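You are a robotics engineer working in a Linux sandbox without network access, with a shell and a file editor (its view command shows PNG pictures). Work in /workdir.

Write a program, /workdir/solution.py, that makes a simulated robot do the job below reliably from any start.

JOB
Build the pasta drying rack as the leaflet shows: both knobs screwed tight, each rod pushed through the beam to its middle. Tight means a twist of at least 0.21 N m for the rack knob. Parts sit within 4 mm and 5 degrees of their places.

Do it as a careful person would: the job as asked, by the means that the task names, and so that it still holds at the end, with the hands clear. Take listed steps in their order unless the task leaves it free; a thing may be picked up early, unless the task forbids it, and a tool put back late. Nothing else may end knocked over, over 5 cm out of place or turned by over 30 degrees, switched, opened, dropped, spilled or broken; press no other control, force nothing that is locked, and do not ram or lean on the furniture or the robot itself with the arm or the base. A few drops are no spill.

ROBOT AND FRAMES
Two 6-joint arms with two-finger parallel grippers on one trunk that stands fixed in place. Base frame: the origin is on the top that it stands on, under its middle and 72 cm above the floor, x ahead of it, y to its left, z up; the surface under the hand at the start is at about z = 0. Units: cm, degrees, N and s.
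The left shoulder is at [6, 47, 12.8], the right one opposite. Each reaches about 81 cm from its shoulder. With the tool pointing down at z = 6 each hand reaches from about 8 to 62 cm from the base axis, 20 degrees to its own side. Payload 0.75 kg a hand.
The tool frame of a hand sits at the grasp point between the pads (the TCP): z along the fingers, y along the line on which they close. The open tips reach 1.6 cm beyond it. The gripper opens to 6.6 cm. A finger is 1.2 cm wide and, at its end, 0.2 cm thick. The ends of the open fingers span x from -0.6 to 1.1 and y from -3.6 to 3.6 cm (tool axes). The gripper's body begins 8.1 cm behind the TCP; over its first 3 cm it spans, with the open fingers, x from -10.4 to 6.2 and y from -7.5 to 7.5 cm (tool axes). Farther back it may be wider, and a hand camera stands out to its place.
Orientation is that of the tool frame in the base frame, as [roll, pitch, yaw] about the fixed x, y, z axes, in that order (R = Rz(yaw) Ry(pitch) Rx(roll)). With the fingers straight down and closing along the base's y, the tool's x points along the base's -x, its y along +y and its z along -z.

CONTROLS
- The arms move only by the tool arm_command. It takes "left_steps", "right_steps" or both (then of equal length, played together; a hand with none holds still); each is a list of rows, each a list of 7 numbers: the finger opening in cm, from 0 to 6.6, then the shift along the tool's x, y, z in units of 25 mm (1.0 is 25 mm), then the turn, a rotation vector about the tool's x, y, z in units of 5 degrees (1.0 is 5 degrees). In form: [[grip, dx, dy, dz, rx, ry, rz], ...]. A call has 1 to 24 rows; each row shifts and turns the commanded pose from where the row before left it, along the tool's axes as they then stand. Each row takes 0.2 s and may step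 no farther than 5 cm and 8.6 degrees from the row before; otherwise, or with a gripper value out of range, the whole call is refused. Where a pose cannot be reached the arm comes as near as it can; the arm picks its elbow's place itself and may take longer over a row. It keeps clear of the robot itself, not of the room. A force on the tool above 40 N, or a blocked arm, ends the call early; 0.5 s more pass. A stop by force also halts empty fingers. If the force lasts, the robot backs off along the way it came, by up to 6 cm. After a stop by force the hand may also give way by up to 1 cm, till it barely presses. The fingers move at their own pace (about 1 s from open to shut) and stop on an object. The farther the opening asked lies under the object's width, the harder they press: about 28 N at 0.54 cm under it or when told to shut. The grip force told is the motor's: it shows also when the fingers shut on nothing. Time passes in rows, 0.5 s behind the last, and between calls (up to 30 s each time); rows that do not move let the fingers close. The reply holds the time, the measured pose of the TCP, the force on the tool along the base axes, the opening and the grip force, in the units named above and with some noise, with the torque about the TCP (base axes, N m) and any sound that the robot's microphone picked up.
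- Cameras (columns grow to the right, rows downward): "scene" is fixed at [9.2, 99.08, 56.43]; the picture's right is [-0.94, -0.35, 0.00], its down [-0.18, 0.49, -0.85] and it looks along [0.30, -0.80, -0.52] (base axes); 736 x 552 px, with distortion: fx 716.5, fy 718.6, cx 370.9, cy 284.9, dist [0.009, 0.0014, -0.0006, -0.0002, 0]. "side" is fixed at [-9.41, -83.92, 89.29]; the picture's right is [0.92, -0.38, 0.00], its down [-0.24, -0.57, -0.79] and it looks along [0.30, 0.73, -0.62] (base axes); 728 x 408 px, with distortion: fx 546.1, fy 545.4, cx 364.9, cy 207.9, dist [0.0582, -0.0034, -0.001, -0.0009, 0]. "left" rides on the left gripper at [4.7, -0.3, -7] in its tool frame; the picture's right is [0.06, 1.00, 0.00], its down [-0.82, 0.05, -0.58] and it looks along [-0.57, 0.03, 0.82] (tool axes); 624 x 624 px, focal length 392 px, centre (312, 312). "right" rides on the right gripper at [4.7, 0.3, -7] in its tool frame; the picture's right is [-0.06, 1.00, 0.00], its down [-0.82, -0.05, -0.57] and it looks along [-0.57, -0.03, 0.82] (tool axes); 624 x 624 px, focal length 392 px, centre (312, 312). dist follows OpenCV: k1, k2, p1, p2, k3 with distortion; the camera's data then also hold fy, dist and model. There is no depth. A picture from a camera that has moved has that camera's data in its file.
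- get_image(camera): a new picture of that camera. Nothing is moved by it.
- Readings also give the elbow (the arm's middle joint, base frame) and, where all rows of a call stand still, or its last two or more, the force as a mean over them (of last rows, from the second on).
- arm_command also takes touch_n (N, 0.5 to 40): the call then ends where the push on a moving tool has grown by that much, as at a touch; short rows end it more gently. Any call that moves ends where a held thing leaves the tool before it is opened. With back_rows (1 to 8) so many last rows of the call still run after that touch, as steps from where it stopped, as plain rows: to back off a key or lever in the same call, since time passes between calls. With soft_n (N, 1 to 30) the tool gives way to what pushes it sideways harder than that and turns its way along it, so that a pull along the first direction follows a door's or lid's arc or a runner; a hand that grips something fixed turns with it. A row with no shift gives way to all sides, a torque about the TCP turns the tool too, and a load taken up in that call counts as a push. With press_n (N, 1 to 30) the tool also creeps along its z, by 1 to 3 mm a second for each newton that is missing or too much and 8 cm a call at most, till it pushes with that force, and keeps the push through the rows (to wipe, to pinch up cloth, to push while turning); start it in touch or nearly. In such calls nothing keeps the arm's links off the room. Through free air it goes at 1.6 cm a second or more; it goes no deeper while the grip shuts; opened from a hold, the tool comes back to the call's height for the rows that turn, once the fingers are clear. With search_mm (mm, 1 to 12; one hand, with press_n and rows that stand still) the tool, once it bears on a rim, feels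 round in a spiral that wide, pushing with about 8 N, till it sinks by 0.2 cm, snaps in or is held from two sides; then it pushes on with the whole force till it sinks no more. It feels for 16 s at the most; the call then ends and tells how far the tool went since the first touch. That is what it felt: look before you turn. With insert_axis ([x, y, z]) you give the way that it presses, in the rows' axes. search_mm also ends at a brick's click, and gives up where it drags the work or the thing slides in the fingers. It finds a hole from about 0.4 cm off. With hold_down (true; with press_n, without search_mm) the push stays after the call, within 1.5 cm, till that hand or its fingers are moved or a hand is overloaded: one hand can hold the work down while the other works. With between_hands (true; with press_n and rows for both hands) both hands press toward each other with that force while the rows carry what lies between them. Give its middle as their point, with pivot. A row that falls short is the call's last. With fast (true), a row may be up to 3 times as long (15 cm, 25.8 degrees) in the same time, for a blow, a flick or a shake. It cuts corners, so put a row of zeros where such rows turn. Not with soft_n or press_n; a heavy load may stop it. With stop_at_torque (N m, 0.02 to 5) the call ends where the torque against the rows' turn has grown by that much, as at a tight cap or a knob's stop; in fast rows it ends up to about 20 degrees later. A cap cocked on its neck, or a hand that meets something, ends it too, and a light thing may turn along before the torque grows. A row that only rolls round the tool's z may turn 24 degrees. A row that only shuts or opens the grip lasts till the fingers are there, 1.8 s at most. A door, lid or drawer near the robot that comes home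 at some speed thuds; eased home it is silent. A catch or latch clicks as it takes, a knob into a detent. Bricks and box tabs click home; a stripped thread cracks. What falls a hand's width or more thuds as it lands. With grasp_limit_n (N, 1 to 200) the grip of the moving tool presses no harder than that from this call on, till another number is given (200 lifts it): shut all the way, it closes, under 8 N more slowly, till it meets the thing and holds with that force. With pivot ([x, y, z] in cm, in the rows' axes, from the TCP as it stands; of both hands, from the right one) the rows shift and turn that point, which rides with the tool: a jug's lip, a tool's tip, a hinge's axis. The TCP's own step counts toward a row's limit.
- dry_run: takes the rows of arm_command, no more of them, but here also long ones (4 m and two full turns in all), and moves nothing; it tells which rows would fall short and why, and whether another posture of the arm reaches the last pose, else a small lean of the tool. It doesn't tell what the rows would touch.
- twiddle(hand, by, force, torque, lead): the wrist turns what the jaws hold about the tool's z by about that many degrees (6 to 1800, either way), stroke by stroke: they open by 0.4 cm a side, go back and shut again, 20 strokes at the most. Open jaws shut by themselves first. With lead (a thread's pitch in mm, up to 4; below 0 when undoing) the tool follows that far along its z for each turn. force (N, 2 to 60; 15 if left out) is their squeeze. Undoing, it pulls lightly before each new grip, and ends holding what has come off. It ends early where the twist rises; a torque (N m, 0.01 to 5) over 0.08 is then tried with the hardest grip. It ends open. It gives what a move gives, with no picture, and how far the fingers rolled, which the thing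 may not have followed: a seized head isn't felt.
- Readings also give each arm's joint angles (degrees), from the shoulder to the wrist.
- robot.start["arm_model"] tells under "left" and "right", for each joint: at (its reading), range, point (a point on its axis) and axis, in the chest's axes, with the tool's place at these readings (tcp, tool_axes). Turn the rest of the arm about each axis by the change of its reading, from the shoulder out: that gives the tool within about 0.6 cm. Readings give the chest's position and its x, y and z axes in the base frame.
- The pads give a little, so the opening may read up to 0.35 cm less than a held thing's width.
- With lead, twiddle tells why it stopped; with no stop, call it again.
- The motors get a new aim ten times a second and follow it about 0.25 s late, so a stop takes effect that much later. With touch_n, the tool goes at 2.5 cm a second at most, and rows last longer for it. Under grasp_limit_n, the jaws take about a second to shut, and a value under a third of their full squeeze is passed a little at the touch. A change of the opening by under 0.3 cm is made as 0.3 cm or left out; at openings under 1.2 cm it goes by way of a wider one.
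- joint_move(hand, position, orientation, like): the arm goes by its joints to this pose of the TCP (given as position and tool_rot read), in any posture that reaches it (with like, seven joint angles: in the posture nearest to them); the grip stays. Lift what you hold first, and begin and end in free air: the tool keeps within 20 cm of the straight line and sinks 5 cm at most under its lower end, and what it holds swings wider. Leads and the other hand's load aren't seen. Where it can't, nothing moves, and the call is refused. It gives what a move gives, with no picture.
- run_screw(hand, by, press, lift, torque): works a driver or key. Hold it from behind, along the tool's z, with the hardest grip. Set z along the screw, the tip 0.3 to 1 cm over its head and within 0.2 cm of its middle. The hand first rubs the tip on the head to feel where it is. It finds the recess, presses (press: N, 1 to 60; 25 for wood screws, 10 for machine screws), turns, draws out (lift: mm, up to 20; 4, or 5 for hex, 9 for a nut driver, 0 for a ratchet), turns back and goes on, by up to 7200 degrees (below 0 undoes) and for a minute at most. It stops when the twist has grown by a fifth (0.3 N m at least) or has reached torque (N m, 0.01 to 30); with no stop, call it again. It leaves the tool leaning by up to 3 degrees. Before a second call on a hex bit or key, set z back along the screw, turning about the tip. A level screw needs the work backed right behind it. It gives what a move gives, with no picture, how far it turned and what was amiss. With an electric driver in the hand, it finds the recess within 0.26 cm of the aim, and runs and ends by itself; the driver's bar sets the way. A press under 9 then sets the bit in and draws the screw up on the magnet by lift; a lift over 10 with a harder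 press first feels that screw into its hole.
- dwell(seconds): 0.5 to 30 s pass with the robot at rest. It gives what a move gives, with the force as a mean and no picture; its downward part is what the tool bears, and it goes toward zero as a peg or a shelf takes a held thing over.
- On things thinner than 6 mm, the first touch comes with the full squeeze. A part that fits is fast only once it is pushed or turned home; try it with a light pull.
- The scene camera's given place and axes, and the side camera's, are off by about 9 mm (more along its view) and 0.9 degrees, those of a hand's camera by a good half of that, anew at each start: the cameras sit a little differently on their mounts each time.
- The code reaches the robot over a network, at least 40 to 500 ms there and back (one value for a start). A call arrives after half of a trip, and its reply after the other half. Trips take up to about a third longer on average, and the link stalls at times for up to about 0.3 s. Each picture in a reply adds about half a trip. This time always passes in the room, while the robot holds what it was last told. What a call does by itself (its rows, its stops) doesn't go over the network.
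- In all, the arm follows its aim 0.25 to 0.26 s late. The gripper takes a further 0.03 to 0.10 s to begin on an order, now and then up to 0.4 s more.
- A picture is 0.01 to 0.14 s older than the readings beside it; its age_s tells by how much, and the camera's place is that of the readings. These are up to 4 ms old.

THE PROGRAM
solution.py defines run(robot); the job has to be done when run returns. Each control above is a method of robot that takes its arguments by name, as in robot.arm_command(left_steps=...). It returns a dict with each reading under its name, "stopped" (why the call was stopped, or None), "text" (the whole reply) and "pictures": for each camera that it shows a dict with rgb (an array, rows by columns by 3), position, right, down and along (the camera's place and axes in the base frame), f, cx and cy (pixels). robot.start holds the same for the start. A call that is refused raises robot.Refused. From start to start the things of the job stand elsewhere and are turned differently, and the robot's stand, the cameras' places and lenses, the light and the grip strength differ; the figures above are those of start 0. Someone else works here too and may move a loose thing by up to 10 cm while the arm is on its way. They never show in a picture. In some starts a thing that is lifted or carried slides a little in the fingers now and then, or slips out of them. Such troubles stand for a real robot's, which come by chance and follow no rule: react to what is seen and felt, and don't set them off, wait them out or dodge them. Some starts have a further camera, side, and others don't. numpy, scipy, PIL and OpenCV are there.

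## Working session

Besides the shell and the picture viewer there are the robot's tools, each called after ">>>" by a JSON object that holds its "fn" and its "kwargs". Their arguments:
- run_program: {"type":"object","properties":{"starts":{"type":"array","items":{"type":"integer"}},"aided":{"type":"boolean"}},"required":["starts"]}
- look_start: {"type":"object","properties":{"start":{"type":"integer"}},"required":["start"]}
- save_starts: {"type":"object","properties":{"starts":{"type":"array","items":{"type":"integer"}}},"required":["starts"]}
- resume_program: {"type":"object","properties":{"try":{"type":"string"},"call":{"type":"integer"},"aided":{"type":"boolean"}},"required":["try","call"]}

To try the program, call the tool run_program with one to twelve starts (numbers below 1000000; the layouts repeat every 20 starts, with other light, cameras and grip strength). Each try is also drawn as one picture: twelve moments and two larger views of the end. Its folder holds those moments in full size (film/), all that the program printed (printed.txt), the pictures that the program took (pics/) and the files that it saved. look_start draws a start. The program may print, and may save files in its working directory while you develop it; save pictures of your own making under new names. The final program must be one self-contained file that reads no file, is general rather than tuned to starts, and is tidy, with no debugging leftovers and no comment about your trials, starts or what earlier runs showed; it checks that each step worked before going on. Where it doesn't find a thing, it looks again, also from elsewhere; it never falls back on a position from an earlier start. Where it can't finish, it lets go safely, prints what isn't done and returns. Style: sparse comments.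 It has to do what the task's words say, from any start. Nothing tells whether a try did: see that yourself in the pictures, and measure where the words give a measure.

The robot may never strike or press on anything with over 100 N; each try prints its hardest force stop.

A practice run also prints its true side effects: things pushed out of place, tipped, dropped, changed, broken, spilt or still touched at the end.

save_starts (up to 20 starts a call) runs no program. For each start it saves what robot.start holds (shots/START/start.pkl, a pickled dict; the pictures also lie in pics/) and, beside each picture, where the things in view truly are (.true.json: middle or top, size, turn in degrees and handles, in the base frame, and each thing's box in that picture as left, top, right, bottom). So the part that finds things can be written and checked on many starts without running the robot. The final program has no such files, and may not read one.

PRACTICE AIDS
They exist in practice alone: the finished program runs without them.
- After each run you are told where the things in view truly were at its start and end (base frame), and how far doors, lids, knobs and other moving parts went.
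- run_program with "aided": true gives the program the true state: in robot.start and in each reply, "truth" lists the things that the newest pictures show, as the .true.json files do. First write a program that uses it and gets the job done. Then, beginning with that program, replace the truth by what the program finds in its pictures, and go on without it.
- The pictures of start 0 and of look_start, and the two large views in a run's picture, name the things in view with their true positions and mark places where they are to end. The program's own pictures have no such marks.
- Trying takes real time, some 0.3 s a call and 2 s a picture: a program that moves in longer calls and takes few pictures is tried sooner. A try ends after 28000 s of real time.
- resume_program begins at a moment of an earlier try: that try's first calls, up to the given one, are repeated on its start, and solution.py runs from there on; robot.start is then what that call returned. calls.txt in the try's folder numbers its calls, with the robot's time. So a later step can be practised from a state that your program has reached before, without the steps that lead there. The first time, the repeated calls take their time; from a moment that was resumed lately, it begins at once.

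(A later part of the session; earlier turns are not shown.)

```bash
cd /workdir; cat src/e_cell.py
```

```text
# The cell: both arms, the room, and what every step needs

NEAR, WIDE = (8, 5, 3, 3), (20, 12, 8, 5, 3, 3)
HOMES = {"left": pose(DOWN, (24, 56, 30)), "right": pose(DOWN, (26, -26, 24))}
COUNTS = {"knob": 2, "beam": 1, "post": 2, "rod": 7}
OPENINGS = {"post": 4.2, "beam": 5.0, "knob": 5.0, "rod": 2.8}
WIDTHS = {"post": 2.13, "beam": 2.75, "knob": 2.87, "rod": 0.9}
SURVEY = [[(40, 50), (20, 50), (20, 22), (42, 20)], [(36, -4), (28, -22)]]
LYING, FALLEN = (1, 1, 0.05, 0.1, 0.1, 5), (1, 1, 1, 5, 5, 5)
# How a knob or the beam may be set down: tipped by so much, with its middle so high. The tipped beam falls upright.
TIPS = {"knob": ((0, 1.3), (90, 1.57), (-90, 1.57), (180, 1.3)), "beam": ((0, 1.5), (38, 2.2), (-38, 2.2))}


def on_table(part, spread=LYING):
    if spread is FALLEN and part.kind != "knob":
        return spread_about(lengthwise(part.spine[-1] - part.spine[0], part.pose[:3, 3]), part, (1, 1, 1, 2, 5, 5))
    return spread_about(shift(part.pose[:3, 3]), part, spread)


def in_fingers(part):
    return spread_about(part.holder.tool @ shift(Z), part, (0.4, 0.15, 0.4, 0.3, 4, 0.6))


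def squared(part):
    """A held part's place once the pads have centred it and lie flat on it."""
    M = part.place
    if part.kind == "rod":
        M = pose(swing(-X, M[:3, 0] * -np.sign(M[0, 0])) @ DOWN, M[:3, 3])
    elif part.kind == "knob":
        M = pose(swing(-Z, M[:3, 2]) @ DOWN, M[:3, 3])
    across = M[:3, np.argmax(np.abs(M[1, :3]))]
    M = about(Z, swing(across, Y * np.sign(across[1]))) @ M
    return shift(-M[1, 3] * Y) @ M


def lengthwise(axis, origin):
    """A frame with its x along the axis and its y level."""
    level = rot(heading(axis) * Z)
    return pose(swing(level[:, 0], axis) @ level, origin)


def attitudes(part):
    """The ways in which a part may lie at its spot, first as it is laid out."""
    M = part.pose
    if part.kind == "beam":
        level = lengthwise(-M[:3, 1] * np.sign(M[1, 1]), M[:3, 3]) @ pose(rot(90 * Z))
        return [level, level @ pose(rot(90 * Y))]
    if part.kind == "knob":
        upright = shift(M[:3, 3] - 0.27 * Z * (abs(M[2, 2]) < 0.7))
        return [upright, upright @ pose(DOWN)] + [upright @ pose(rot(yaw * Z) @ rot(90 * X), 0.27 * Z) for yaw in range(0, 360, 15)]
    return [M]


def grasps(arm, part):
    """Tool poses for taking a part, the best first."""
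    M = part.pose
    if part.kind in TIPS and M[2, 2] < 0.7:
        return
    if part.kind == "post":
        for lean, skew in itertools.product((36, 28, 18), (0, 4, -4, 7, -7, 10, -10)):
            frame = lengthwise(M[:3, 2], apply(M, -4 * Z) + Z * (1 + abs(skew) / 50))
            yield frame @ pose(rot(skew / 2 * Z) @ rot(skew * X) @ rot(lean * Y) @ rot(180 * Z) @ DOWN)
    elif part.kind == "beam":
        for lean in (20, 12, 4):
            yield lengthwise(-M[:3, 1], M[:3, 3] + 0.7 * Z) @ pose(rot(-lean * Y) @ DOWN)
    elif part.kind == "knob":
        outward = heading(M[:3, 3] - arm.shoulder)
        for yaw in sorted(range(-180, 180, 20), key=abs):
            yield pose(rot((outward + yaw) * Z) @ DOWN, M[:3, 3] + 1.1 * Z)
    else:
        spots, lean, side = ((-3.5,), 12, -1) if arm.name == "left" else ((5.7, 5.0), 0, 1)
        away = M[:3, 0] * np.sign(M[0, 0])
        rolls, depths = (0, 10, -10, 15, -15, 20, -20, 30, -30, -40), (0.6, 0.9, 1.15, 1.35)[:3 + part.astray * (not part.holder)]
        for axis, roll, along, depth in itertools.product((away, -away), rolls, spots, depths):
            R = rot(side * roll * X) @ rot(-lean * Y) @ DOWN
            yield lengthwise(axis, M[:3, 3]) @ pose(R, along * X) @ shift(-depth * Z)


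def makeshift_grasps(_, part):
    """Tool poses that serve only for moving or turning a part; for a knob, those nearest to its top come first."""
    if part.kind == "knob":
        top = part.pose[:3, 2]
        head = part.pose[:3, 3] + 0.4 * top * [1, 1, 0] + 0.2 * Z
        yaws = range(0, 360, 20) if abs(top[2]) > 0.7 else heading(top) + np.array([0, 180])
        turns = [rot(yaw * Z) @ rot(lean * Y) @ DOWN for lean in range(-45, 46, 15) for yaw in yaws]
        yield from (pose(R, head) @ shift(-0.8 * Z) for R in sorted(turns, key=lambda R: angle(-R[:, 2], top) // 8))
        return
    axis, depths = unit(part.spine[-1] - part.spine[0]), (0.7, 1.1, 1.35) if part.kind == "rod" else (0.8, 1.4)
    rolls = (0, 20, -20, 35, -35) if part.kind == "rod" else (0,)
    for along, side, lean, roll, depth in itertools.product((0, 3, -3, 6, -6, 9, -9), (1, -1), (0, 20, -20), rolls, depths):
        yield lengthwise(side * axis, part.pose[:3, 3]) @ pose(rot(roll * X) @ rot(lean * Y) @ DOWN, along * X) @ shift(-depth * Z)


class Cell:
    def __init__(self, robot):
        self.robot, self.reading = robot, robot.start
        self.arms = self.left, self.right = Arm(self, "left"), Arm(self, "right")
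        self.room, self.base, self.spots = Room(self.arms), None, {}

    def call(self, name, **arguments):
        self.reading = getattr(self.robot, name)(**arguments)
        for arm in self.arms:
            arm.refresh()
        return self.reading

    def picture(self, camera):
        return self.robot.get_image(camera=camera)["pictures"][camera]

    def check_hold(self, arm):
        for part in self.room.load(arm):
            if arm.width < WIDTHS.get(part.kind, 2) - 0.5:
                part.hand_to(None)
                note("  SLIP", part.kind, "t", self.reading["t"], part.pose[:3, 3])
                raise Trouble(f"the {part.kind} slipped out of the {arm.name} hand")

    def loose(self, kind):
        return [part for part in self.room.parts if part.kind == kind and not part.holder]

    def missing(self):
        return sum(COUNTS.values()) - sum(part is not self.base and not part.ghost for part in self.room.parts)

    def parked(self, arm):
        return norm((arm.tool - HOMES[arm.name])[:3, 3]) < 3

    def park(self, arm):
        if not self.parked(arm):
            self.room.travel(arm, HOMES[arm.name])

    def look_from(self, arm, tool, opening=None):
        arm.jaws(arm.grip if opening is None else opening)
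        self.room.travel(arm, tool)
        self.call("dwell", seconds=0.5)
        return arm.look()

    def look_at(self, arm, target, distance, direction, stray=50):
        return self.look_from(arm, self.room.vantage(arm, target, distance, direction, stray))

    def fit(self, views, spreads, others=None, **options):
        for view in views:
            view.pose = view.tool @ view.arm.mount
        return Fit(views, spreads, others or self.room.parts, **options)

    def align(self, views, spreads, **options):
        """A fit after which the pictures keep the camera places that it found."""
        fit = self.fit(views, spreads, **options)
        for view in views:
            view.tool = view.pose @ inv(view.arm.mount)
        return fit

    def best_fit(self, views, part, spread, places, enough=1.0, searches=(NEAR,), others=None):
        """Fits a part from each of several starting places, till one is good enough; keeps the best."""
        results = []
        for part.place, reaches in itertools.product(places, searches):
            fit = self.fit(views, {part: spread}, others, reaches=reaches)
            if fit.share(part) > enough:
                return fit
            results.append((fit, part.place))
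        fit, part.place = max(results, key=lambda result: result[0].tally[part][0] * result[0].share(part))
        return fit

    def sight_base(self, view):
        """Where the camera stood relative to the base, with the weights of that measurement."""
        start = view.pose
        bases = [self.base] * bool(self.base) + list(candidates([view], "base", [], 1.3, most=1))
        for k, base in itertools.product(range(10), bases):
            view.pose = start @ twist(self.room.random.normal(size=6) * [0.3, 0.3, 1.5, 0.5, 0.5, 0.5] * (k > 1))
            fit = Fit([view], {base: FIXED, view: (2, 2, 1.5, 4, 4, 4)}, reaches=((10, 6, 3, 3), WIDE)[k % 2])
            if fit.share(base) > 0.87 and fit.doubt(view)[3:].max() < 1.6 and np.sum(fit.matched[base][:, 13] == SOCKET) > 8:
                self.base = self.base or base
                covariance = 2 * fit.covariance[view] + np.diag(np.square([0.01] * 3 + [0.02] * 3))
                return view, inv(base.pose) @ view.pose, np.linalg.cholesky(inv(covariance)).T
        note("  no sight", view.arm.name)
        return None

    def calibrate(self):
        """Both arms look at the base from postures far apart."""
        room, sightings, self.base = self.room, [], None
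        room.fixtures["clutter"] = (shift(30, 0, 0), np.array([40, 90, 7]))
        self.park(self.right)
        for arm in self.arms:
            seen, direction = [], -Z + 0.5 * Y * (arm is self.right)
            for k in range(20):
                if not seen:
                    target = self.base.pose[:3, 3] if self.base else np.array([33, (22, 8, 36)[k % 3], 0])
                    tool = room.vantage(arm, target, 40 - k % 8, rot(8 * (k % 4) * (-1) ** k * Y) @ direction)
                else:
                    target = apply(self.base.pose, (-4 if arm is self.right else (-4, 4)[k % 2]) * Y)
                    postures = np.array([q for q, along in room.viewpoints(arm, target, (33, 26, 29)[k % 3], direction, 55)
                                         if angle(along, -Z) < 52 and room.clearance(arm, q) > 4]).reshape(-1, 6)
                    if not len(postures):
                        continue
                    novelty = norm((postures[:, None] - seen) * [1.5, 1.5, 1.5, 1, 1, 0.4], axis=-1).min(1)
                    tool = arm.tool_at(postures[np.argsort(novelty)[len(novelty) * 9 // 10]])
                sighting = self.sight_base(self.look_from(arm, tool))
                if sighting:
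                    sightings.append(sighting)
                    seen.append(arm.joints)
                    misses = calibrate(self.arms, sightings, self.base)
                    arm.calibrated = len(seen) > 2
                if len(seen) == (8 if arm is self.left else 6):
                    break
            else:
                raise Trouble(f"the {arm.name} camera does not make out the base")
            note(arm.name, misses.round(1), arm.bias, np.median(arm.casts, 0))
            self.park(arm)
            if np.sum(misses > 8) > 1:
                raise Trouble("the pictures of the base do not agree")
        room.parts = [self.base]

    def find(self, views, kind, fallen):
        """Adds the missing parts of a kind that the pictures show best."""
        missing, found = COUNTS[kind] - sum(part.kind == kind for part in self.room.parts), []
        levels = LEVELS[kind][:bool(missing) * (3 if fallen else 1)]
        for part in (part for level in levels for part in candidates(views, kind, self.room.parts, level, *(0.25, 5) * fallen)):
            spread, places = (FALLEN, attitudes(part)[::3]) if fallen else (LYING, [part.place])
            fit = self.best_fit(views, part, on_table(part, spread), places, 0.85, (NEAR, WIDE)[:1 + fallen])
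            if fallen: note("  try", kind, fit.share(part), fit.doubt(part)[:3], part.spine[[0, -1]].ravel())
            if fit.share(part) > 0.68 - 0.08 * fallen and part.spine[:, 2].min() > part.half.min() - 0.4 and not part.ghost:
                found.append((fit.share(part) * min(fit.tally[part][0] / 100, 1), part))
            if not fallen and sum(share > 0.85 for share, _ in found) > missing:
                break
        for share, part in sorted(found, key=lambda entry: -entry[0]):
            if missing and not any(box_distance(*other.box, np.c_[part.spine, [0.2] * 5])[1:-1].max() < 0 for other in self.room.parts):
                if kind == "post" and stud_evidence(views, part, self.room.parts) < 0:
                    part.pose = part.pose @ pose(rot(180 * X))
                self.room.parts.append(part)
                missing -= 1
                note("  found", kind, share, part.pose[:3, 3])

    def survey(self):
        """Finds all loose parts anew. While one is missing, the places where it may be stuck are kept clear of."""
        room, views = self.room, []
        room.fixtures["clutter"] = (shift(30, 0, 0), np.array([40, 90, 7]))
        for stray in (0, 6, 10):
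            for arm, targets in zip(self.arms, SURVEY):
                arm.jaws(6.6)
                for target in targets + stray * room.random.uniform(-1, 1, (len(targets), 2)):
                    views.append(self.look_at(arm, np.r_[target, 0], 42 - stray, -Z, 25 + 3 * stray))
                self.park(arm)
            ghosts = [part for part in room.parts if part.ghost]
            self.find_base(views)
            room.parts = [part for part in room.parts if part is self.base or part.holder]
            for fallen, kind in itertools.product((False, True)[:1 + bool(self.spots)], COUNTS):
                self.find(views, kind, fallen)
            if not self.missing():
                break
            room.parts += ghosts
        del room.fixtures["clutter"]

    def find_base(self, views):
        base, before = self.base, self.base.pose
        guesses = [guess.pose for guess in candidates(views, "base", [], 1.3, most=3)]
        nearby = [before @ twist(x) for x in self.room.random.normal(size=(30, 6)) * [1.5, 1.5, 0, 0, 0, 7]]
        others = [part for part in self.room.parts if part.holder]
        fit = self.best_fit(views, base, on_table(base), [before] + guesses + nearby, 0.75, (WIDE,), others)
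        note("  base", fit.share(base), untwist(inv(before) @ base.pose))
        if fit.share(base) < 0.55:
            base.pose = before
            raise Trouble("the base is not to be seen")

    def locate(self, views, part, spread, least=0.55):
        before = part.place
        fit = self.best_fit(views, part, on_table(part, spread), [before], 0.75, (NEAR, WIDE))
        note("  locate", part.kind, fit.share(part), len(fit.matched[part]), untwist(inv(before) @ part.place), fit.doubt(part)[:3].max())
        if fit.share(part) < least:
            part.place = before
        return bool(fit.share(part) >= least)

    def find_top(self, arm, part, views):
        """Tells which way up a knob or the beam lies; with a second, slanting look unless it is plainly upright."""
        places = attitudes(part)
        for spread in (LYING, FALLEN):
            if spread is FALLEN:
                views.append(self.look_at(arm, part.spine, 23, 0.8 * unit(part.pose[:3, 3] - arm.shoulder) - Z))
            results = []
            for k, part.place in enumerate(places):
                fit = self.best_fit(views, part, on_table(part, spread), [part.place], 0.75, (NEAR, WIDE))
                results.append((fit.tally[part][0] * fit.share(part) * (1 if k else 1.08), fit.share(part), part.place))
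            _, share, part.place = max(results, key=lambda result: result[0])
            note("  top", part.kind, [round(r[0]) for r in results[:2]], round(max(r[0] for r in results[2:] + [(0,)])), share, part.pose[:3, 2:].T.ravel())
            if share > 0.8 and part.pose[2, 2] > 0.7:
                return

    def find_stud(self, arm, post, views):
        for end in (1, -1, 0):
            evidence = stud_evidence(views, post, self.room.parts)
            note("  stud", evidence)
            if abs(evidence) > 0.2:
                post.pose = post.pose @ pose(rot(180 * X * (evidence < 0)))
                return
            views.append(self.look_at(arm, apply(post.pose, 12 * end * Z), 24, -Z))
        raise Trouble("cannot tell the post's ends apart")

    def grasp_for(self, arm, part, choices=grasps, gaps=(0.05,)):
        for gap, grasp in itertools.product(gaps, choices(arm, part)):
            way = [grasp @ shift(-back * Z) for back in (5, 3, 1.5, 0)]
            if self.room.fits(arm, way + [shift(6 * Z) @ grasp], gap, OPENINGS[part.kind], [part]):
                return grasp
        return None

    def approach(self, arm, part, choices):
        """Brings the open hand near a part, measuring it on the way; gives the grasp, or None if none fits."""
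        spread = (0.6, 0.6, 0.6, 2, 2, 2) if part.holder else LYING
        arm.jaws(6.6)
        views = [self.look_at(arm, part.spine, 28, -Z)]
        if part.kind in TIPS:
            self.find_top(arm, part, views)
        seen = self.locate(views, part, spread)
        if seen and part.kind == "post":
            self.find_stud(arm, part, views)
        gaps = (0.6, 0.3, 0.05, -0.15) if part.kind == "knob" and choices is grasps else (0.05, -0.15)
        for least in (0.75, 0.5) * seen:
            grasp, before = self.grasp_for(arm, part, choices, gaps), part.pose
            if grasp is None:
                return None
            views.append(self.look_from(arm, grasp @ shift(-5 * Z), OPENINGS[part.kind]))
            if self.locate(views[-1:], part, np.minimum(spread, (0.2, 0.2, 0.2, 0.5, 0.5, 0.5)), least):
                return part.pose @ inv(before) @ grasp
            self.locate(views, part, FALLEN, 0.7)
        raise Trouble(f"the {part.kind} is not where it was")

    def pick(self, arm, part, choices=grasps):
        """Takes a part from where it lies, or from the other hand, unless a closer look rules these grasps out."""
        giver, grasp = part.holder, self.approach(arm, part, choices)
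        if grasp is None:
            return
        arm.move(grasp @ shift(-0.6 * Z), 0.8)
        arm.move(grasp, 0.3, rest=1)
        arm.settle(grasp, within=0.2, tries=2)
        note("  grasp off", untwist(inv(grasp) @ arm.tool), "t", self.reading["t"])
        if norm((arm.tool - grasp)[:3, 3]) < 0.45:
            arm.jaws(0)
        if abs(arm.width - WIDTHS[part.kind]) > 0.3:
            raise Trouble(f"missed the {part.kind}")
        if giver:
            self.let_go(part, arm)
        part.hand_to(arm)
        part.place = squared(part)
        if giver:
            self.park(giver)
            return
        if min(box_distance(*box, moved(part.pose, part_balls(part))).min() for box in self.room.pedestals) < 1:
            arm.move(shift(1.2 * X + 0.8 * Z) @ arm.tool, 0.4)
        arm.move(shift(6 * Z) @ arm.tool)

    def in_hand(self, part, view):
        """Measures how a held part sits between the pads."""
        M = part.place = squared(part)
        places = [about(Z, rot(pitch * Y)) @ M for pitch in (0, 5, -5, 10, -10, 16, -16, 23, -23)]
        fit = self.best_fit([view], part, in_fingers(part), places, 0.8, (NEAR, WIDE))
        note("  in hand", part.kind, fit.share(part), len(fit.matched[part]), untwist(inv(M) @ part.place))
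        if fit.share(part) < 0.55:
            part.place = M
            raise Trouble(f"cannot see how the {part.kind} sits in the hand")

    def let_go(self, part, holder, opening=None):
        arm = part.holder
        part.hand_to(holder)
        arm.jaws(opening or OPENINGS.get(part.kind, OPENINGS["post"]))
        arm.withdraw()

    def first_spots(self, part):
        """Where to let go of a post or rod, how it then lies, and the gap wanted: at or near where they were found."""
        spots = self.spots[part.kind]
        if part.kind == "rod":
            spots = spots + [lengthwise(spot[:3, 2], (*spot[:2, 3], 0.5)) for spot in self.spots["post"]]
            spots = [spot @ pose(rot(yaw * Z) @ rot(roll * X)) for roll in (0, 20, -20, 40, -40) for spot in spots for yaw in (0, 180)]
        for gap, lift, stray in ((0.6, 0.1, 0), (0.6, 0.5, 0), (0.3, 0.5, 1.5), (0.3, 1.2, 3), (-9, 2.5, 3)):
            for spot in spots * (1 + 20 * bool(stray) // len(spots)):
                spot = shift(*self.room.random.normal(size=2) * stray, 0) @ spot
                yield shift(lift * Z) @ spot, spot, gap

    def open_spots(self, part):
        """The same for a knob or the beam: anywhere on the open table, the most nearly upright first."""
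        points = sorted(itertools.product(range(14, 50, 4), range(-8, 66, 4)), key=lambda point: norm(point - part.pose[:2, 3]))
        for gap, (tip, height), point, yaw in itertools.product((2, 0.5), TIPS[part.kind], points, range(0, 360, 20)):
            spot = pose(rot(yaw * Z) @ rot(tip * Y), (*point, height))
            if min(box_distance(*box, moved(spot, part_balls(part))).min() for box in self.room.fixtures.values()) > gap:
                yield spot, shift(-0.1 * Z) @ spot if part.kind == "knob" else pose(rot(((yaw + 90) % 180 - 90) * Z), (*point, 1.4)), gap

    def handy(self, part, spot):
        """Whether the left hand could take a held part from that spot and get on with it."""
        before, part.holder, part.place = (part.holder, part.place), None, spot
        grasp = self.grasp_for(self.left, part, grasps if spot[2, 2] > 0.7 else makeshift_grasps, (0.2,))
        part.holder, part.place = before
        return grasp is not None and angle(-grasp[:3, 2], spot[:3, 2]) < max(angle(Z, spot[:3, 2]) - 40, 25)

    def put_down(self, part):
        arm, room = part.holder, self.room
        opening = WIDTHS["beam"] + 0.6 if part.kind == "beam" else OPENINGS[part.kind]
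        boxes = room.pedestals + [other.box for other in room.parts if other is not part]
        for spot, rest, gap in (self.open_spots if part.kind in TIPS else self.first_spots)(part):
            tool, balls = spot @ inv(part.place), moved(spot, part_balls(part))
            if (room.fits(arm, [shift(5 * Z) @ tool, tool, tool @ shift(-3 * Z)], 0.05, opening, [part]) and
                    min(box_distance(*box, balls).min() for box in boxes) > gap and (gap < 1 or self.handy(part, rest))):
                note("  put", part.kind, gap, rest[:3, 3], rest[:3, 2], angle(tool[:3, 2], -Z))
                room.travel(arm, shift(5 * Z) @ tool)
                arm.move(tool, 0.5, free=False)
                self.let_go(part, None, opening)
                part.pose = rest
                return
        raise Trouble(f"there is no room to lay the {part.kind} down")

    def back_off(self):
        """Empties the hands and takes them off the work."""
        if self.base:
            self.base.hand_to(None)
        for arm in self.arms:
            if not self.room.load(arm):
                arm.jaws(max(arm.grip, min(arm.width + 1.8, 6.6)))
                if self.room.clearance(arm, arm.joints) < 1:
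                    arm.withdraw()
        for arm in self.arms[::-1]:
            for part in self.room.load(arm):
                self.put_down(part)
            self.park(arm)
```

```bash
cd /workdir; cat dev/lab.py; cat dev/runner.py; cat dev/build.py; cat dev/m.sh; cat dev/r.sh; cat dev/ends.py; ls runs | tail -30
```

```text
import glob, pickle, os, sys
exec(compile(''.join(open(f).read() for f in sorted(glob.glob('/workdir/src/[a-y]_*.py'))),'/tmp/all.py','exec'))
open('/tmp/all.py','w').write(''.join(open(f).read() for f in sorted(glob.glob('/workdir/src/[a-y]_*.py'))))
np.set_printoptions(suppress=True,linewidth=160,precision=2)
def note(*a): print(*[round(float(x),2) if isinstance(x,(float,np.floating)) else x for x in a])
class Counted:
    def __init__(s,robot,n=0): s.r=robot; s.n=n; s.start=robot.start; s.Refused=robot.Refused; s.last=None
    def __getattr__(s,name):
        def f(**kw):
            out=getattr(s.r,name)(**kw); s.n+=1; s.last=out
            h='right' if 'right_steps' in kw or 'right' in (kw.get('hand'),kw.get('camera')) else 'left'; c=LOG['c']; a=getattr(c,h,None)
            if name=='get_image': return out
            with open('trace.txt','a') as f: print(s.n,name[:3],h[0],len(kw.get(h+'_steps',())),out['t'],out[h+'_position'],out[h+'_joint angles'],'F',out[h+'_force'],'w',out[h+'_width'],out[h+'_grasp_force'],a and a.lag[:,0].round(1),file=f)
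            if out.get('stopped') and 'torque' not in out['stopped']: print('STOPPED',name,s.n,out['stopped'][:80])
            for l in out['text'].split('\n'):
                if 'sound' in l or 'micro' in l: print('SOUND',s.n,l)
            return out
        return f
def checkpoint(job,name):
    job.call('dwell',seconds=0.5); r=job.robot; job.robot=None
    pickle.dump((job,r.n),open(name+'.pkl','wb')); job.robot=r; print('== checkpoint',name,'call',r.n,'t',job.reading['t'])
def restore(robot,path):
    job,n=pickle.load(open('/workdir/runs/'+path+'.pkl','rb')); job.robot=Counted(robot,n); job.reading=robot.start
    for a in job.arms: a.refresh(); a.adrift=True
    return job
CAM=np.array([4.7,0,-7])
def aimed(target,dist,yaw,pitch,roll=0,off=15):
    R=rot([0,0,yaw])@rot([0,pitch,0])@rot([roll,0,0])@DOWN
    return pose(R,np.array(target)-dist*R@rot(-off*Y)@Z-R@CAM)
def overlay(view,parts,name=None,mask=True):
    im=view.rgb[:,:,::-1].copy()
    if mask: im[cv2.morphologyEx(view.free,cv2.MORPH_GRADIENT,np.ones((2,2)))>0]=(255,0,255)
    for p in parts:
        if p.outline is None: continue
        P,_,ok=contour(p.outline,apply(inv(p.pose),view.pose[:3,3])); W=apply(p.pose,P[ok])
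        W=W[apply(inv(view.pose),W)[:,2]>1]
        for u in view.project(W): cv2.circle(im,tuple(int(a) for a in np.clip(u*16,-1e5,1e5)),10,(0,255,0),-1,cv2.LINE_AA,4)
    if name: cv2.imwrite(name,im)
    return im
def truth(r,name): return [t for t in r.get('truth',[]) if name in t['name']]
def tr(c,*names):
    for n in names:
        for t in truth(c.robot.last,n): print('   truth',t['name'],t['centre'],t['yaw'],t['tilt'],t['foot_top_z'])
def extra(c): return [l for l in c.reading['text'].split('\n') if not l.startswith(('left','right','t:','chest'))]
def rd(c,a,tag=''): print(tag,'tcp',a.tool[:3,3],'F',c.reading[a.name+'_force'],'tq',c.reading[a.name+'_wrist_torque'],'w',a.width)
def loadcal(c,f):
    cal,B=pickle.load(open(f,'rb'))
    for a,(b,m,o) in zip(c.arms,cal): a.bias,a.mount,a.offset,a.calibrated=b,m,o,True; a.refresh()
    return Part('base',B)
def from_truth(c,T,off):
    c.posts=[];c.knobs=[];c.rods=[]
    for t in T:
        p=np.array(t['centre'])+off; R=rot(Z*((t['yaw']+180)%180-90)); n=t['name']
        if n=='rack post': c.posts.append(Part('post',pose(R@rot(Y*90),p)@shift(0,0,-1.95)))
        if n=='drilled beam': beam=Part('beam',pose(R,p))
        if n=='rack knob': c.knobs.append(Part('knob',pose(None,p)))
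        if n=='drying rod': c.rods.append(Part('rod',pose(R,p)))
    c.room.parts=[c.base,beam]+c.posts+c.knobs+c.rods
    c.room.fixtures['leaflet']=(pose(rot(-45*Y),[beam.pose[0,3]+5,0,0])@shift(0,0,-30),np.array([60,100,30]))
def resync(c,a):
    T=a.tool_at(a.read_joints,0)
    c.call('joint_move',hand=a.name,position=T[:3,3].round(4).tolist(),orientation=Rotation.from_matrix(T[:3,:3]).as_euler('xyz',degrees=True).round(4).tolist()); a.command=T
def keep(view):
    return dict(arm=view.arm.name,joints=view.joints,pose=view.pose,png=cv2.imencode('.png',view.rgb)[1],width=view.width,tool=view.tool,cast=np.median(view.arm.casts,0))
class Dummy: pass
def revive(d):
    a=Dummy(); a.name=d['arm']; a.read_joints=d['joints']; a.tool=d['tool']; a.width=d['width']; a.mount=inv(d['tool'])@d['pose']; a.calibrated=d.get('cal',True); a.casts=[d.get('cast',np.ones(3))]
    v=View(a,dict(rgb=cv2.imdecode(d['png'],1),f=392.,cx=312.,cy=312.)); return v
def views_of(run): return [revive(d) for d in pickle.load(open(f'/workdir/runs/{run}/views.pkl','rb'))]
def marked(view,parts,others=(),reach=3):
    im=view.rgb[:,:,::-1].copy()
    im[cv2.morphologyEx(view.free,cv2.MORPH_GRADIENT,np.ones((2,2)))>0]=(255,0,255)
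    for p in parts:
        P,_,ok=contour(p.outline,apply(inv(p.pose),view.pose[:3,3])); W=apply(p.pose,P[ok]); W=W[apply(inv(view.pose),W)[:,2]>1]
        for u in view.project(W): cv2.circle(im,tuple(int(a) for a in np.clip(u*16,-1e5,1e5)),12,(255,0,0),-1,cv2.LINE_AA,4)
        rows,t,n=view.edges_of(p,list(dict.fromkeys([*parts,*others])),reach)[:3]
        if len(rows):
            e=misfit(view,p,rows,t,n)[0]
            for u,x in zip(t,e): cv2.circle(im,tuple(int(a) for a in u*16),16,(0,255,0) if abs(x)<1 else (0,0,255),-1,cv2.LINE_AA,4)
    return im
def final_views(run):
    c,_=pickle.load(open(f'/workdir/runs/{run}/cal.pkl','rb')); out=[]
    for d in pickle.load(open(f'/workdir/runs/{run}/views.pkl','rb')):
        a=c.left if d['arm']=='left' else c.right
        d.setdefault('hue',{'1':(.41,.42),'4':(.46,.48),'6':(.46,.48),'9':(.49,.46),'13':(.46,.4),'14':(.48,.48)}[run.split('start')[1]][d['arm']=='right']); d['tool']=a.tool_at(d['joints']+a.bias); d['pose']=d['tool']@a.mount; out.append(revive(d))
    return c,out
LOG={'views':[],'fits':[],'c':None}
def note(*a): print('f%d'%len(LOG['fits']),*[round(float(x),2) if isinstance(x,(float,np.floating)) else x for x in a])
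def hook(c):
    LOG['c']=c; look=Arm.look; fit=Cell.fit
    def logged(a):
        v=look(a); v.index=len(LOG['views']); d=keep(v); d['call']=c.robot.n; d['truth']=(c.robot.last or {}).get('truth'); d['mount']=a.mount; LOG['views'].append(d); return v
    def fitted(s,views,spreads,others=None,**k):
        f=fit(s,views,spreads,others,**k); ps=list(dict.fromkeys([p for p in spreads if isinstance(p,Part)]+(others or s.room.parts)))
        LOG['fits'].append([(v.index,[(p.kind,v.relative(p),p in spreads or p.holder in spreads) for p in ps]) for v in views]); return f
    Arm.look=logged; Cell.fit=fitted
def unhook():
    pickle.dump(LOG['views'],open('views.pkl','wb')); pickle.dump(LOG['fits'],open('fits.pkl','wb'))
def seen(c,*names):
    T=LOG['views'][-1]['truth'] or []
    out=[(t['name'].split()[-1],t['centre'],t['yaw'],t['tilt']) for t in T if t['centre'][2]>5 and t['centre'][1]>-15 and 'leaflet' not in t['name'] or 'rack base' in t['name']]
    if out: print('   truth',*['%s%s y%d t%d'%o for o in out])
def play(c,first=0,last=99):
    import time,traceback
    t0=time.time(); hook(c); steps=list(c.steps())
    try:
        for k,step in list(enumerate(steps))[first:last]:
            print('##',step[0])
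            if not c.attempt(*step): print('GAVE UP',step[0]); break
            checkpoint(c,f'c{k}')
        else: print('ALL DONE')
        if last==99: c.stand_down(); verdict(c)
    except Exception: print('CRASH',traceback.format_exc()[-1500:])
    finally: unhook(); print('real',round(time.time()-t0),'cpu',round(time.process_time()),'t',c.reading['t'],'\n'*3+' '*3000)
def resume(robot,last=99):
    "Picks the checkpoint whose reading is that of the start."
    for f in sorted(glob.glob('/workdir/runs/0[4-9]*/c*.pkl'))[::-1]:
        if os.path.basename(f)[1:-4].isdigit():
            try: job,n=pickle.load(open(f,'rb'))
            except Exception: continue
            if abs(job.reading['t']-robot.start['t'])<0.15 and norm(np.array(job.reading['left_position'])-robot.start['left_position'])<.3: break
    else: raise SystemExit('no checkpoint')
    print('from',f); c=restore(robot,f[len('/workdir/runs/'):-4]); c.outlook=None
    for a in c.arms:
        if not hasattr(a,'blocked'): a.blocked=False; a.lag=np.tile([0,.17],(6,1))
    return c,int(os.path.basename(f)[1:-4])+1
def verdict(c):
    T={}
    for cam in ('scene','left','right'):
        for t in c.robot.get_image(camera=cam).get('truth',[]): T[(t['name'],tuple(t['centre']))]=t
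    T=list(T.values()); g=lambda n:sorted([t['centre'] for t in T if t['name']==n],key=lambda p:-p[1])
    try:
        P=np.array(g('rack post')); K=np.array(g('rack knob')); B=np.array(g('drilled beam')[0]); u=unit(K[0]-K[1]); n=np.cross(u,Z)
        print('VERDICT post z',P[:,2],'beam z',B[2],'knob z',K[:,2],'rods',np.array([(np.array(r)-(B+K.sum(0))/3)@n for r in g('drying rod')]),'twists',np.array(list(c.twists.values())))
    except Exception as e: print('VERDICT ?',e)
import sys,time; sys.path.insert(0,'/workdir/dev')
from lab import *
def run(robot): play(Job(Counted(robot)))
"Concatenates src into one file without the development notes, and lists unused names."
import ast, glob, re, sys
src=''.join(open(f).read() for f in sorted(glob.glob('/workdir/src/[a-y]_*.py')))
lines=[l for l in src.split('\n') if not re.match(r'\s*(if \w+: )?note\(',l) and not l.rstrip().endswith('# dev')]
out='\n'.join(lines); tree=ast.parse(out)
open(sys.argv[1] if sys.argv[1:] else '/workdir/dev/final.py','w').write(out)
for fn in ast.walk(tree):
    if isinstance(fn,ast.FunctionDef):
        names=[n for n in ast.walk(fn) if isinstance(n,ast.Name)]
        loads={n.id for n in names if isinstance(n.ctx,ast.Load)}
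        un={n.id for n in names if isinstance(n.ctx,ast.Store)}|{a.arg for a in fn.args.args}
        un-=loads|{'_','self'}
        if un: print('unused in',fn.name,un)
words=re.findall(r'\w+',out)
for n in ast.walk(tree):
    if isinstance(n,(ast.FunctionDef,ast.ClassDef)) and words.count(n.name)<2: print('unused def',n.name)
    if isinstance(n,ast.Attribute) and isinstance(n.ctx,ast.Store) and words.count(n.attr)<2: print('unused attr',n.attr)
for n in tree.body:
    if isinstance(n,ast.Assign):
        for t in ast.walk(n):
            if isinstance(t,ast.Name) and isinstance(t.ctx,ast.Store) and words.count(t.id)<2: print('unused const',t.id)
print(len(lines),'lines, longest',max(map(len,lines)),'note' in words)
cd /workdir; python dev/mock.py 0 2 4 6 8 10 12 14 16 18 > /tmp/m0b.txt 2>&1 & python dev/mock.py 1 3 5 7 9 11 13 15 17 19 > /tmp/m1b.txt 2>&1; wait; grep -hE "FAIL|Error" /tmp/m[01]b.txt | sed 's/ .*FAIL/ FAIL/' | cut -c1-200; for f in m0b m1b; do awk '{n=gsub(/ H/,""); printf "%s:%d(%s) ",$1,n,$2} END{print ""}' /tmp/$f.txt; done
#!/bin/bash
# usage: r.sh RUN  - one line of events per start
for d in $(ls -d /workdir/runs/$1_start* | sort -t t -k3 -n); do echo "--- ${d##*start}: $(grep -E "^(the |rod |calib|find|bring|a shifted|GAVE|CRASH|VERD|SOUND|real|Not done|The rack)|SLIP|blocked" $d/printed.txt | cut -c1-170 | uniq -c | sed 's/^ *1 //; s/^ *//' | head -${2:-9} | tr '\n' '|')"; done
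"Offsets from the 'truly, at the end' figures: posts (2), beam, rods (7), typed in per start."
import numpy as np
D={
106:([(34.5,12.7),(33.7,40.7),(33.7,40.6),(34.5,12.7)],(34.1,26.7),[(33.8,37.5),(34.0,33.9),(34.1,30.3),(33.9,26.7),(34.1,23.1),(34.1,19.5),(34.2,15.9)]),
110:([(30.5,10.6),(29.7,38.6),(29.7,38.6),(30.5,10.6)],(30.1,24.6),[(29.9,35.4),(29.9,31.8),(30.0,28.2),(29.9,24.6),(30.2,21.0),(30.4,17.4),(30.4,13.8)]),
114:([(35.6,14.8),(35.3,42.8),(35.6,14.8),(35.3,42.8)],(35.5,28.9),[(35.2,39.7),(35.3,36.1),(35.5,32.5),(35.6,28.9),(35.5,25.3),(35.7,21.7),(35.8,18.1)]),
117:([(34.0,13.7),(32.9,41.6),(34.0,13.7),(32.9,41.6)],(33.4,27.7),[(33.1,38.5),(33.1,34.9),(33.2,31.3),(33.4,27.7),(33.7,24.1),(33.7,20.5),(33.9,16.9)]),
119:([(30.4,10.4),(28.8,38.3),(30.4,10.4),(28.8,38.3)],(29.5,24.3),[(29.0,35.1),(29.1,31.5),(29.5,27.9),(29.4,24.3),(29.7,20.8),(30.0,17.1),(30.0,13.6)]),
100:([(35.2,14.4),(31.7,42.2),(31.7,42.2),(35.2,14.4)],(33.4,28.4),[(32.2,39.1),(32.6,35.5),(33.0,31.9),(33.3,28.3),(33.8,24.8),(34.5,21.2),(34.6,17.6)]),
101:([(35.5,21.0),(36.6,49.0),(35.5,21.0),(36.6,49.0)],(36.0,35.0),[(36.4,45.8),(36.4,42.2),(36.1,38.6),(36.1,35.0),(36.0,31.4),(35.6,27.8),(35.5,24.2)]),
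102:([(33.2,11.9),(35.5,39.8),(35.5,39.8),(33.2,11.9)],(34.3,25.8),[(35.2,36.5),(34.9,33.0),(34.6,29.4),(34.3,25.8),(34.1,22.2),(33.8,18.6),(33.5,15.0)]),
103:([(35.3,13.4),(36.9,41.3),(36.9,41.3),(35.3,13.4)],(36.0,27.4),[(36.7,38.2),(36.5,34.6),(36.2,31.0),(35.9,27.4),(35.8,23.8),(35.5,20.2),(35.4,16.6)]),
104:([(35.0,14.0),(36.5,41.9),(36.5,41.9),(35.0,14.0)],(35.7,28.0),[(36.2,38.7),(36.2,35.1),(35.9,31.6),(35.5,27.9),(35.5,24.4),(35.1,20.8),(35.0,17.2)]),
115:([(32.5,12.8),(28.7,40.5),(32.5,12.8),(28.7,40.5)],(30.6,26.6),[(29.0,37.3),(29.6,33.8),(30.1,30.2),(30.5,26.6),(31.0,23.0),(31.5,19.5),(32.0,16.0)]),
116:([(35.1,13.5),(34.4,41.4),(34.4,41.4),(35.1,13.5)],(34.7,27.5),[(34.3,38.3),(34.6,34.7),(34.6,31.1),(34.8,27.5),(34.6,23.9),(34.7,20.3),(35.0,16.7)]),
}
for s,(P,B,R) in D.items():
    P=np.array(sorted(P,key=lambda p:p[1])); u=P[2:].mean(0)-P[:2].mean(0); u/=np.linalg.norm(u); n=np.array([u[1],-u[0]])
    m=(P.sum(0)+2*np.array(B))/6
    print(s,((np.array(R)-m)@n).round(2))
052_start70
052_start71
052_start72
052_start73
052_start74
052_start77
052_start80
053_start77
054_start77
055_start100
055_start101
055_start102
055_start103
055_start104
055_start106
055_start110
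055_start114
055_start115
055_start116
055_start117
055_start119
056_start70
057_start65
058_start67
059_start68
060_start69
061_start80
062_start65
063_start70
064_start80
```

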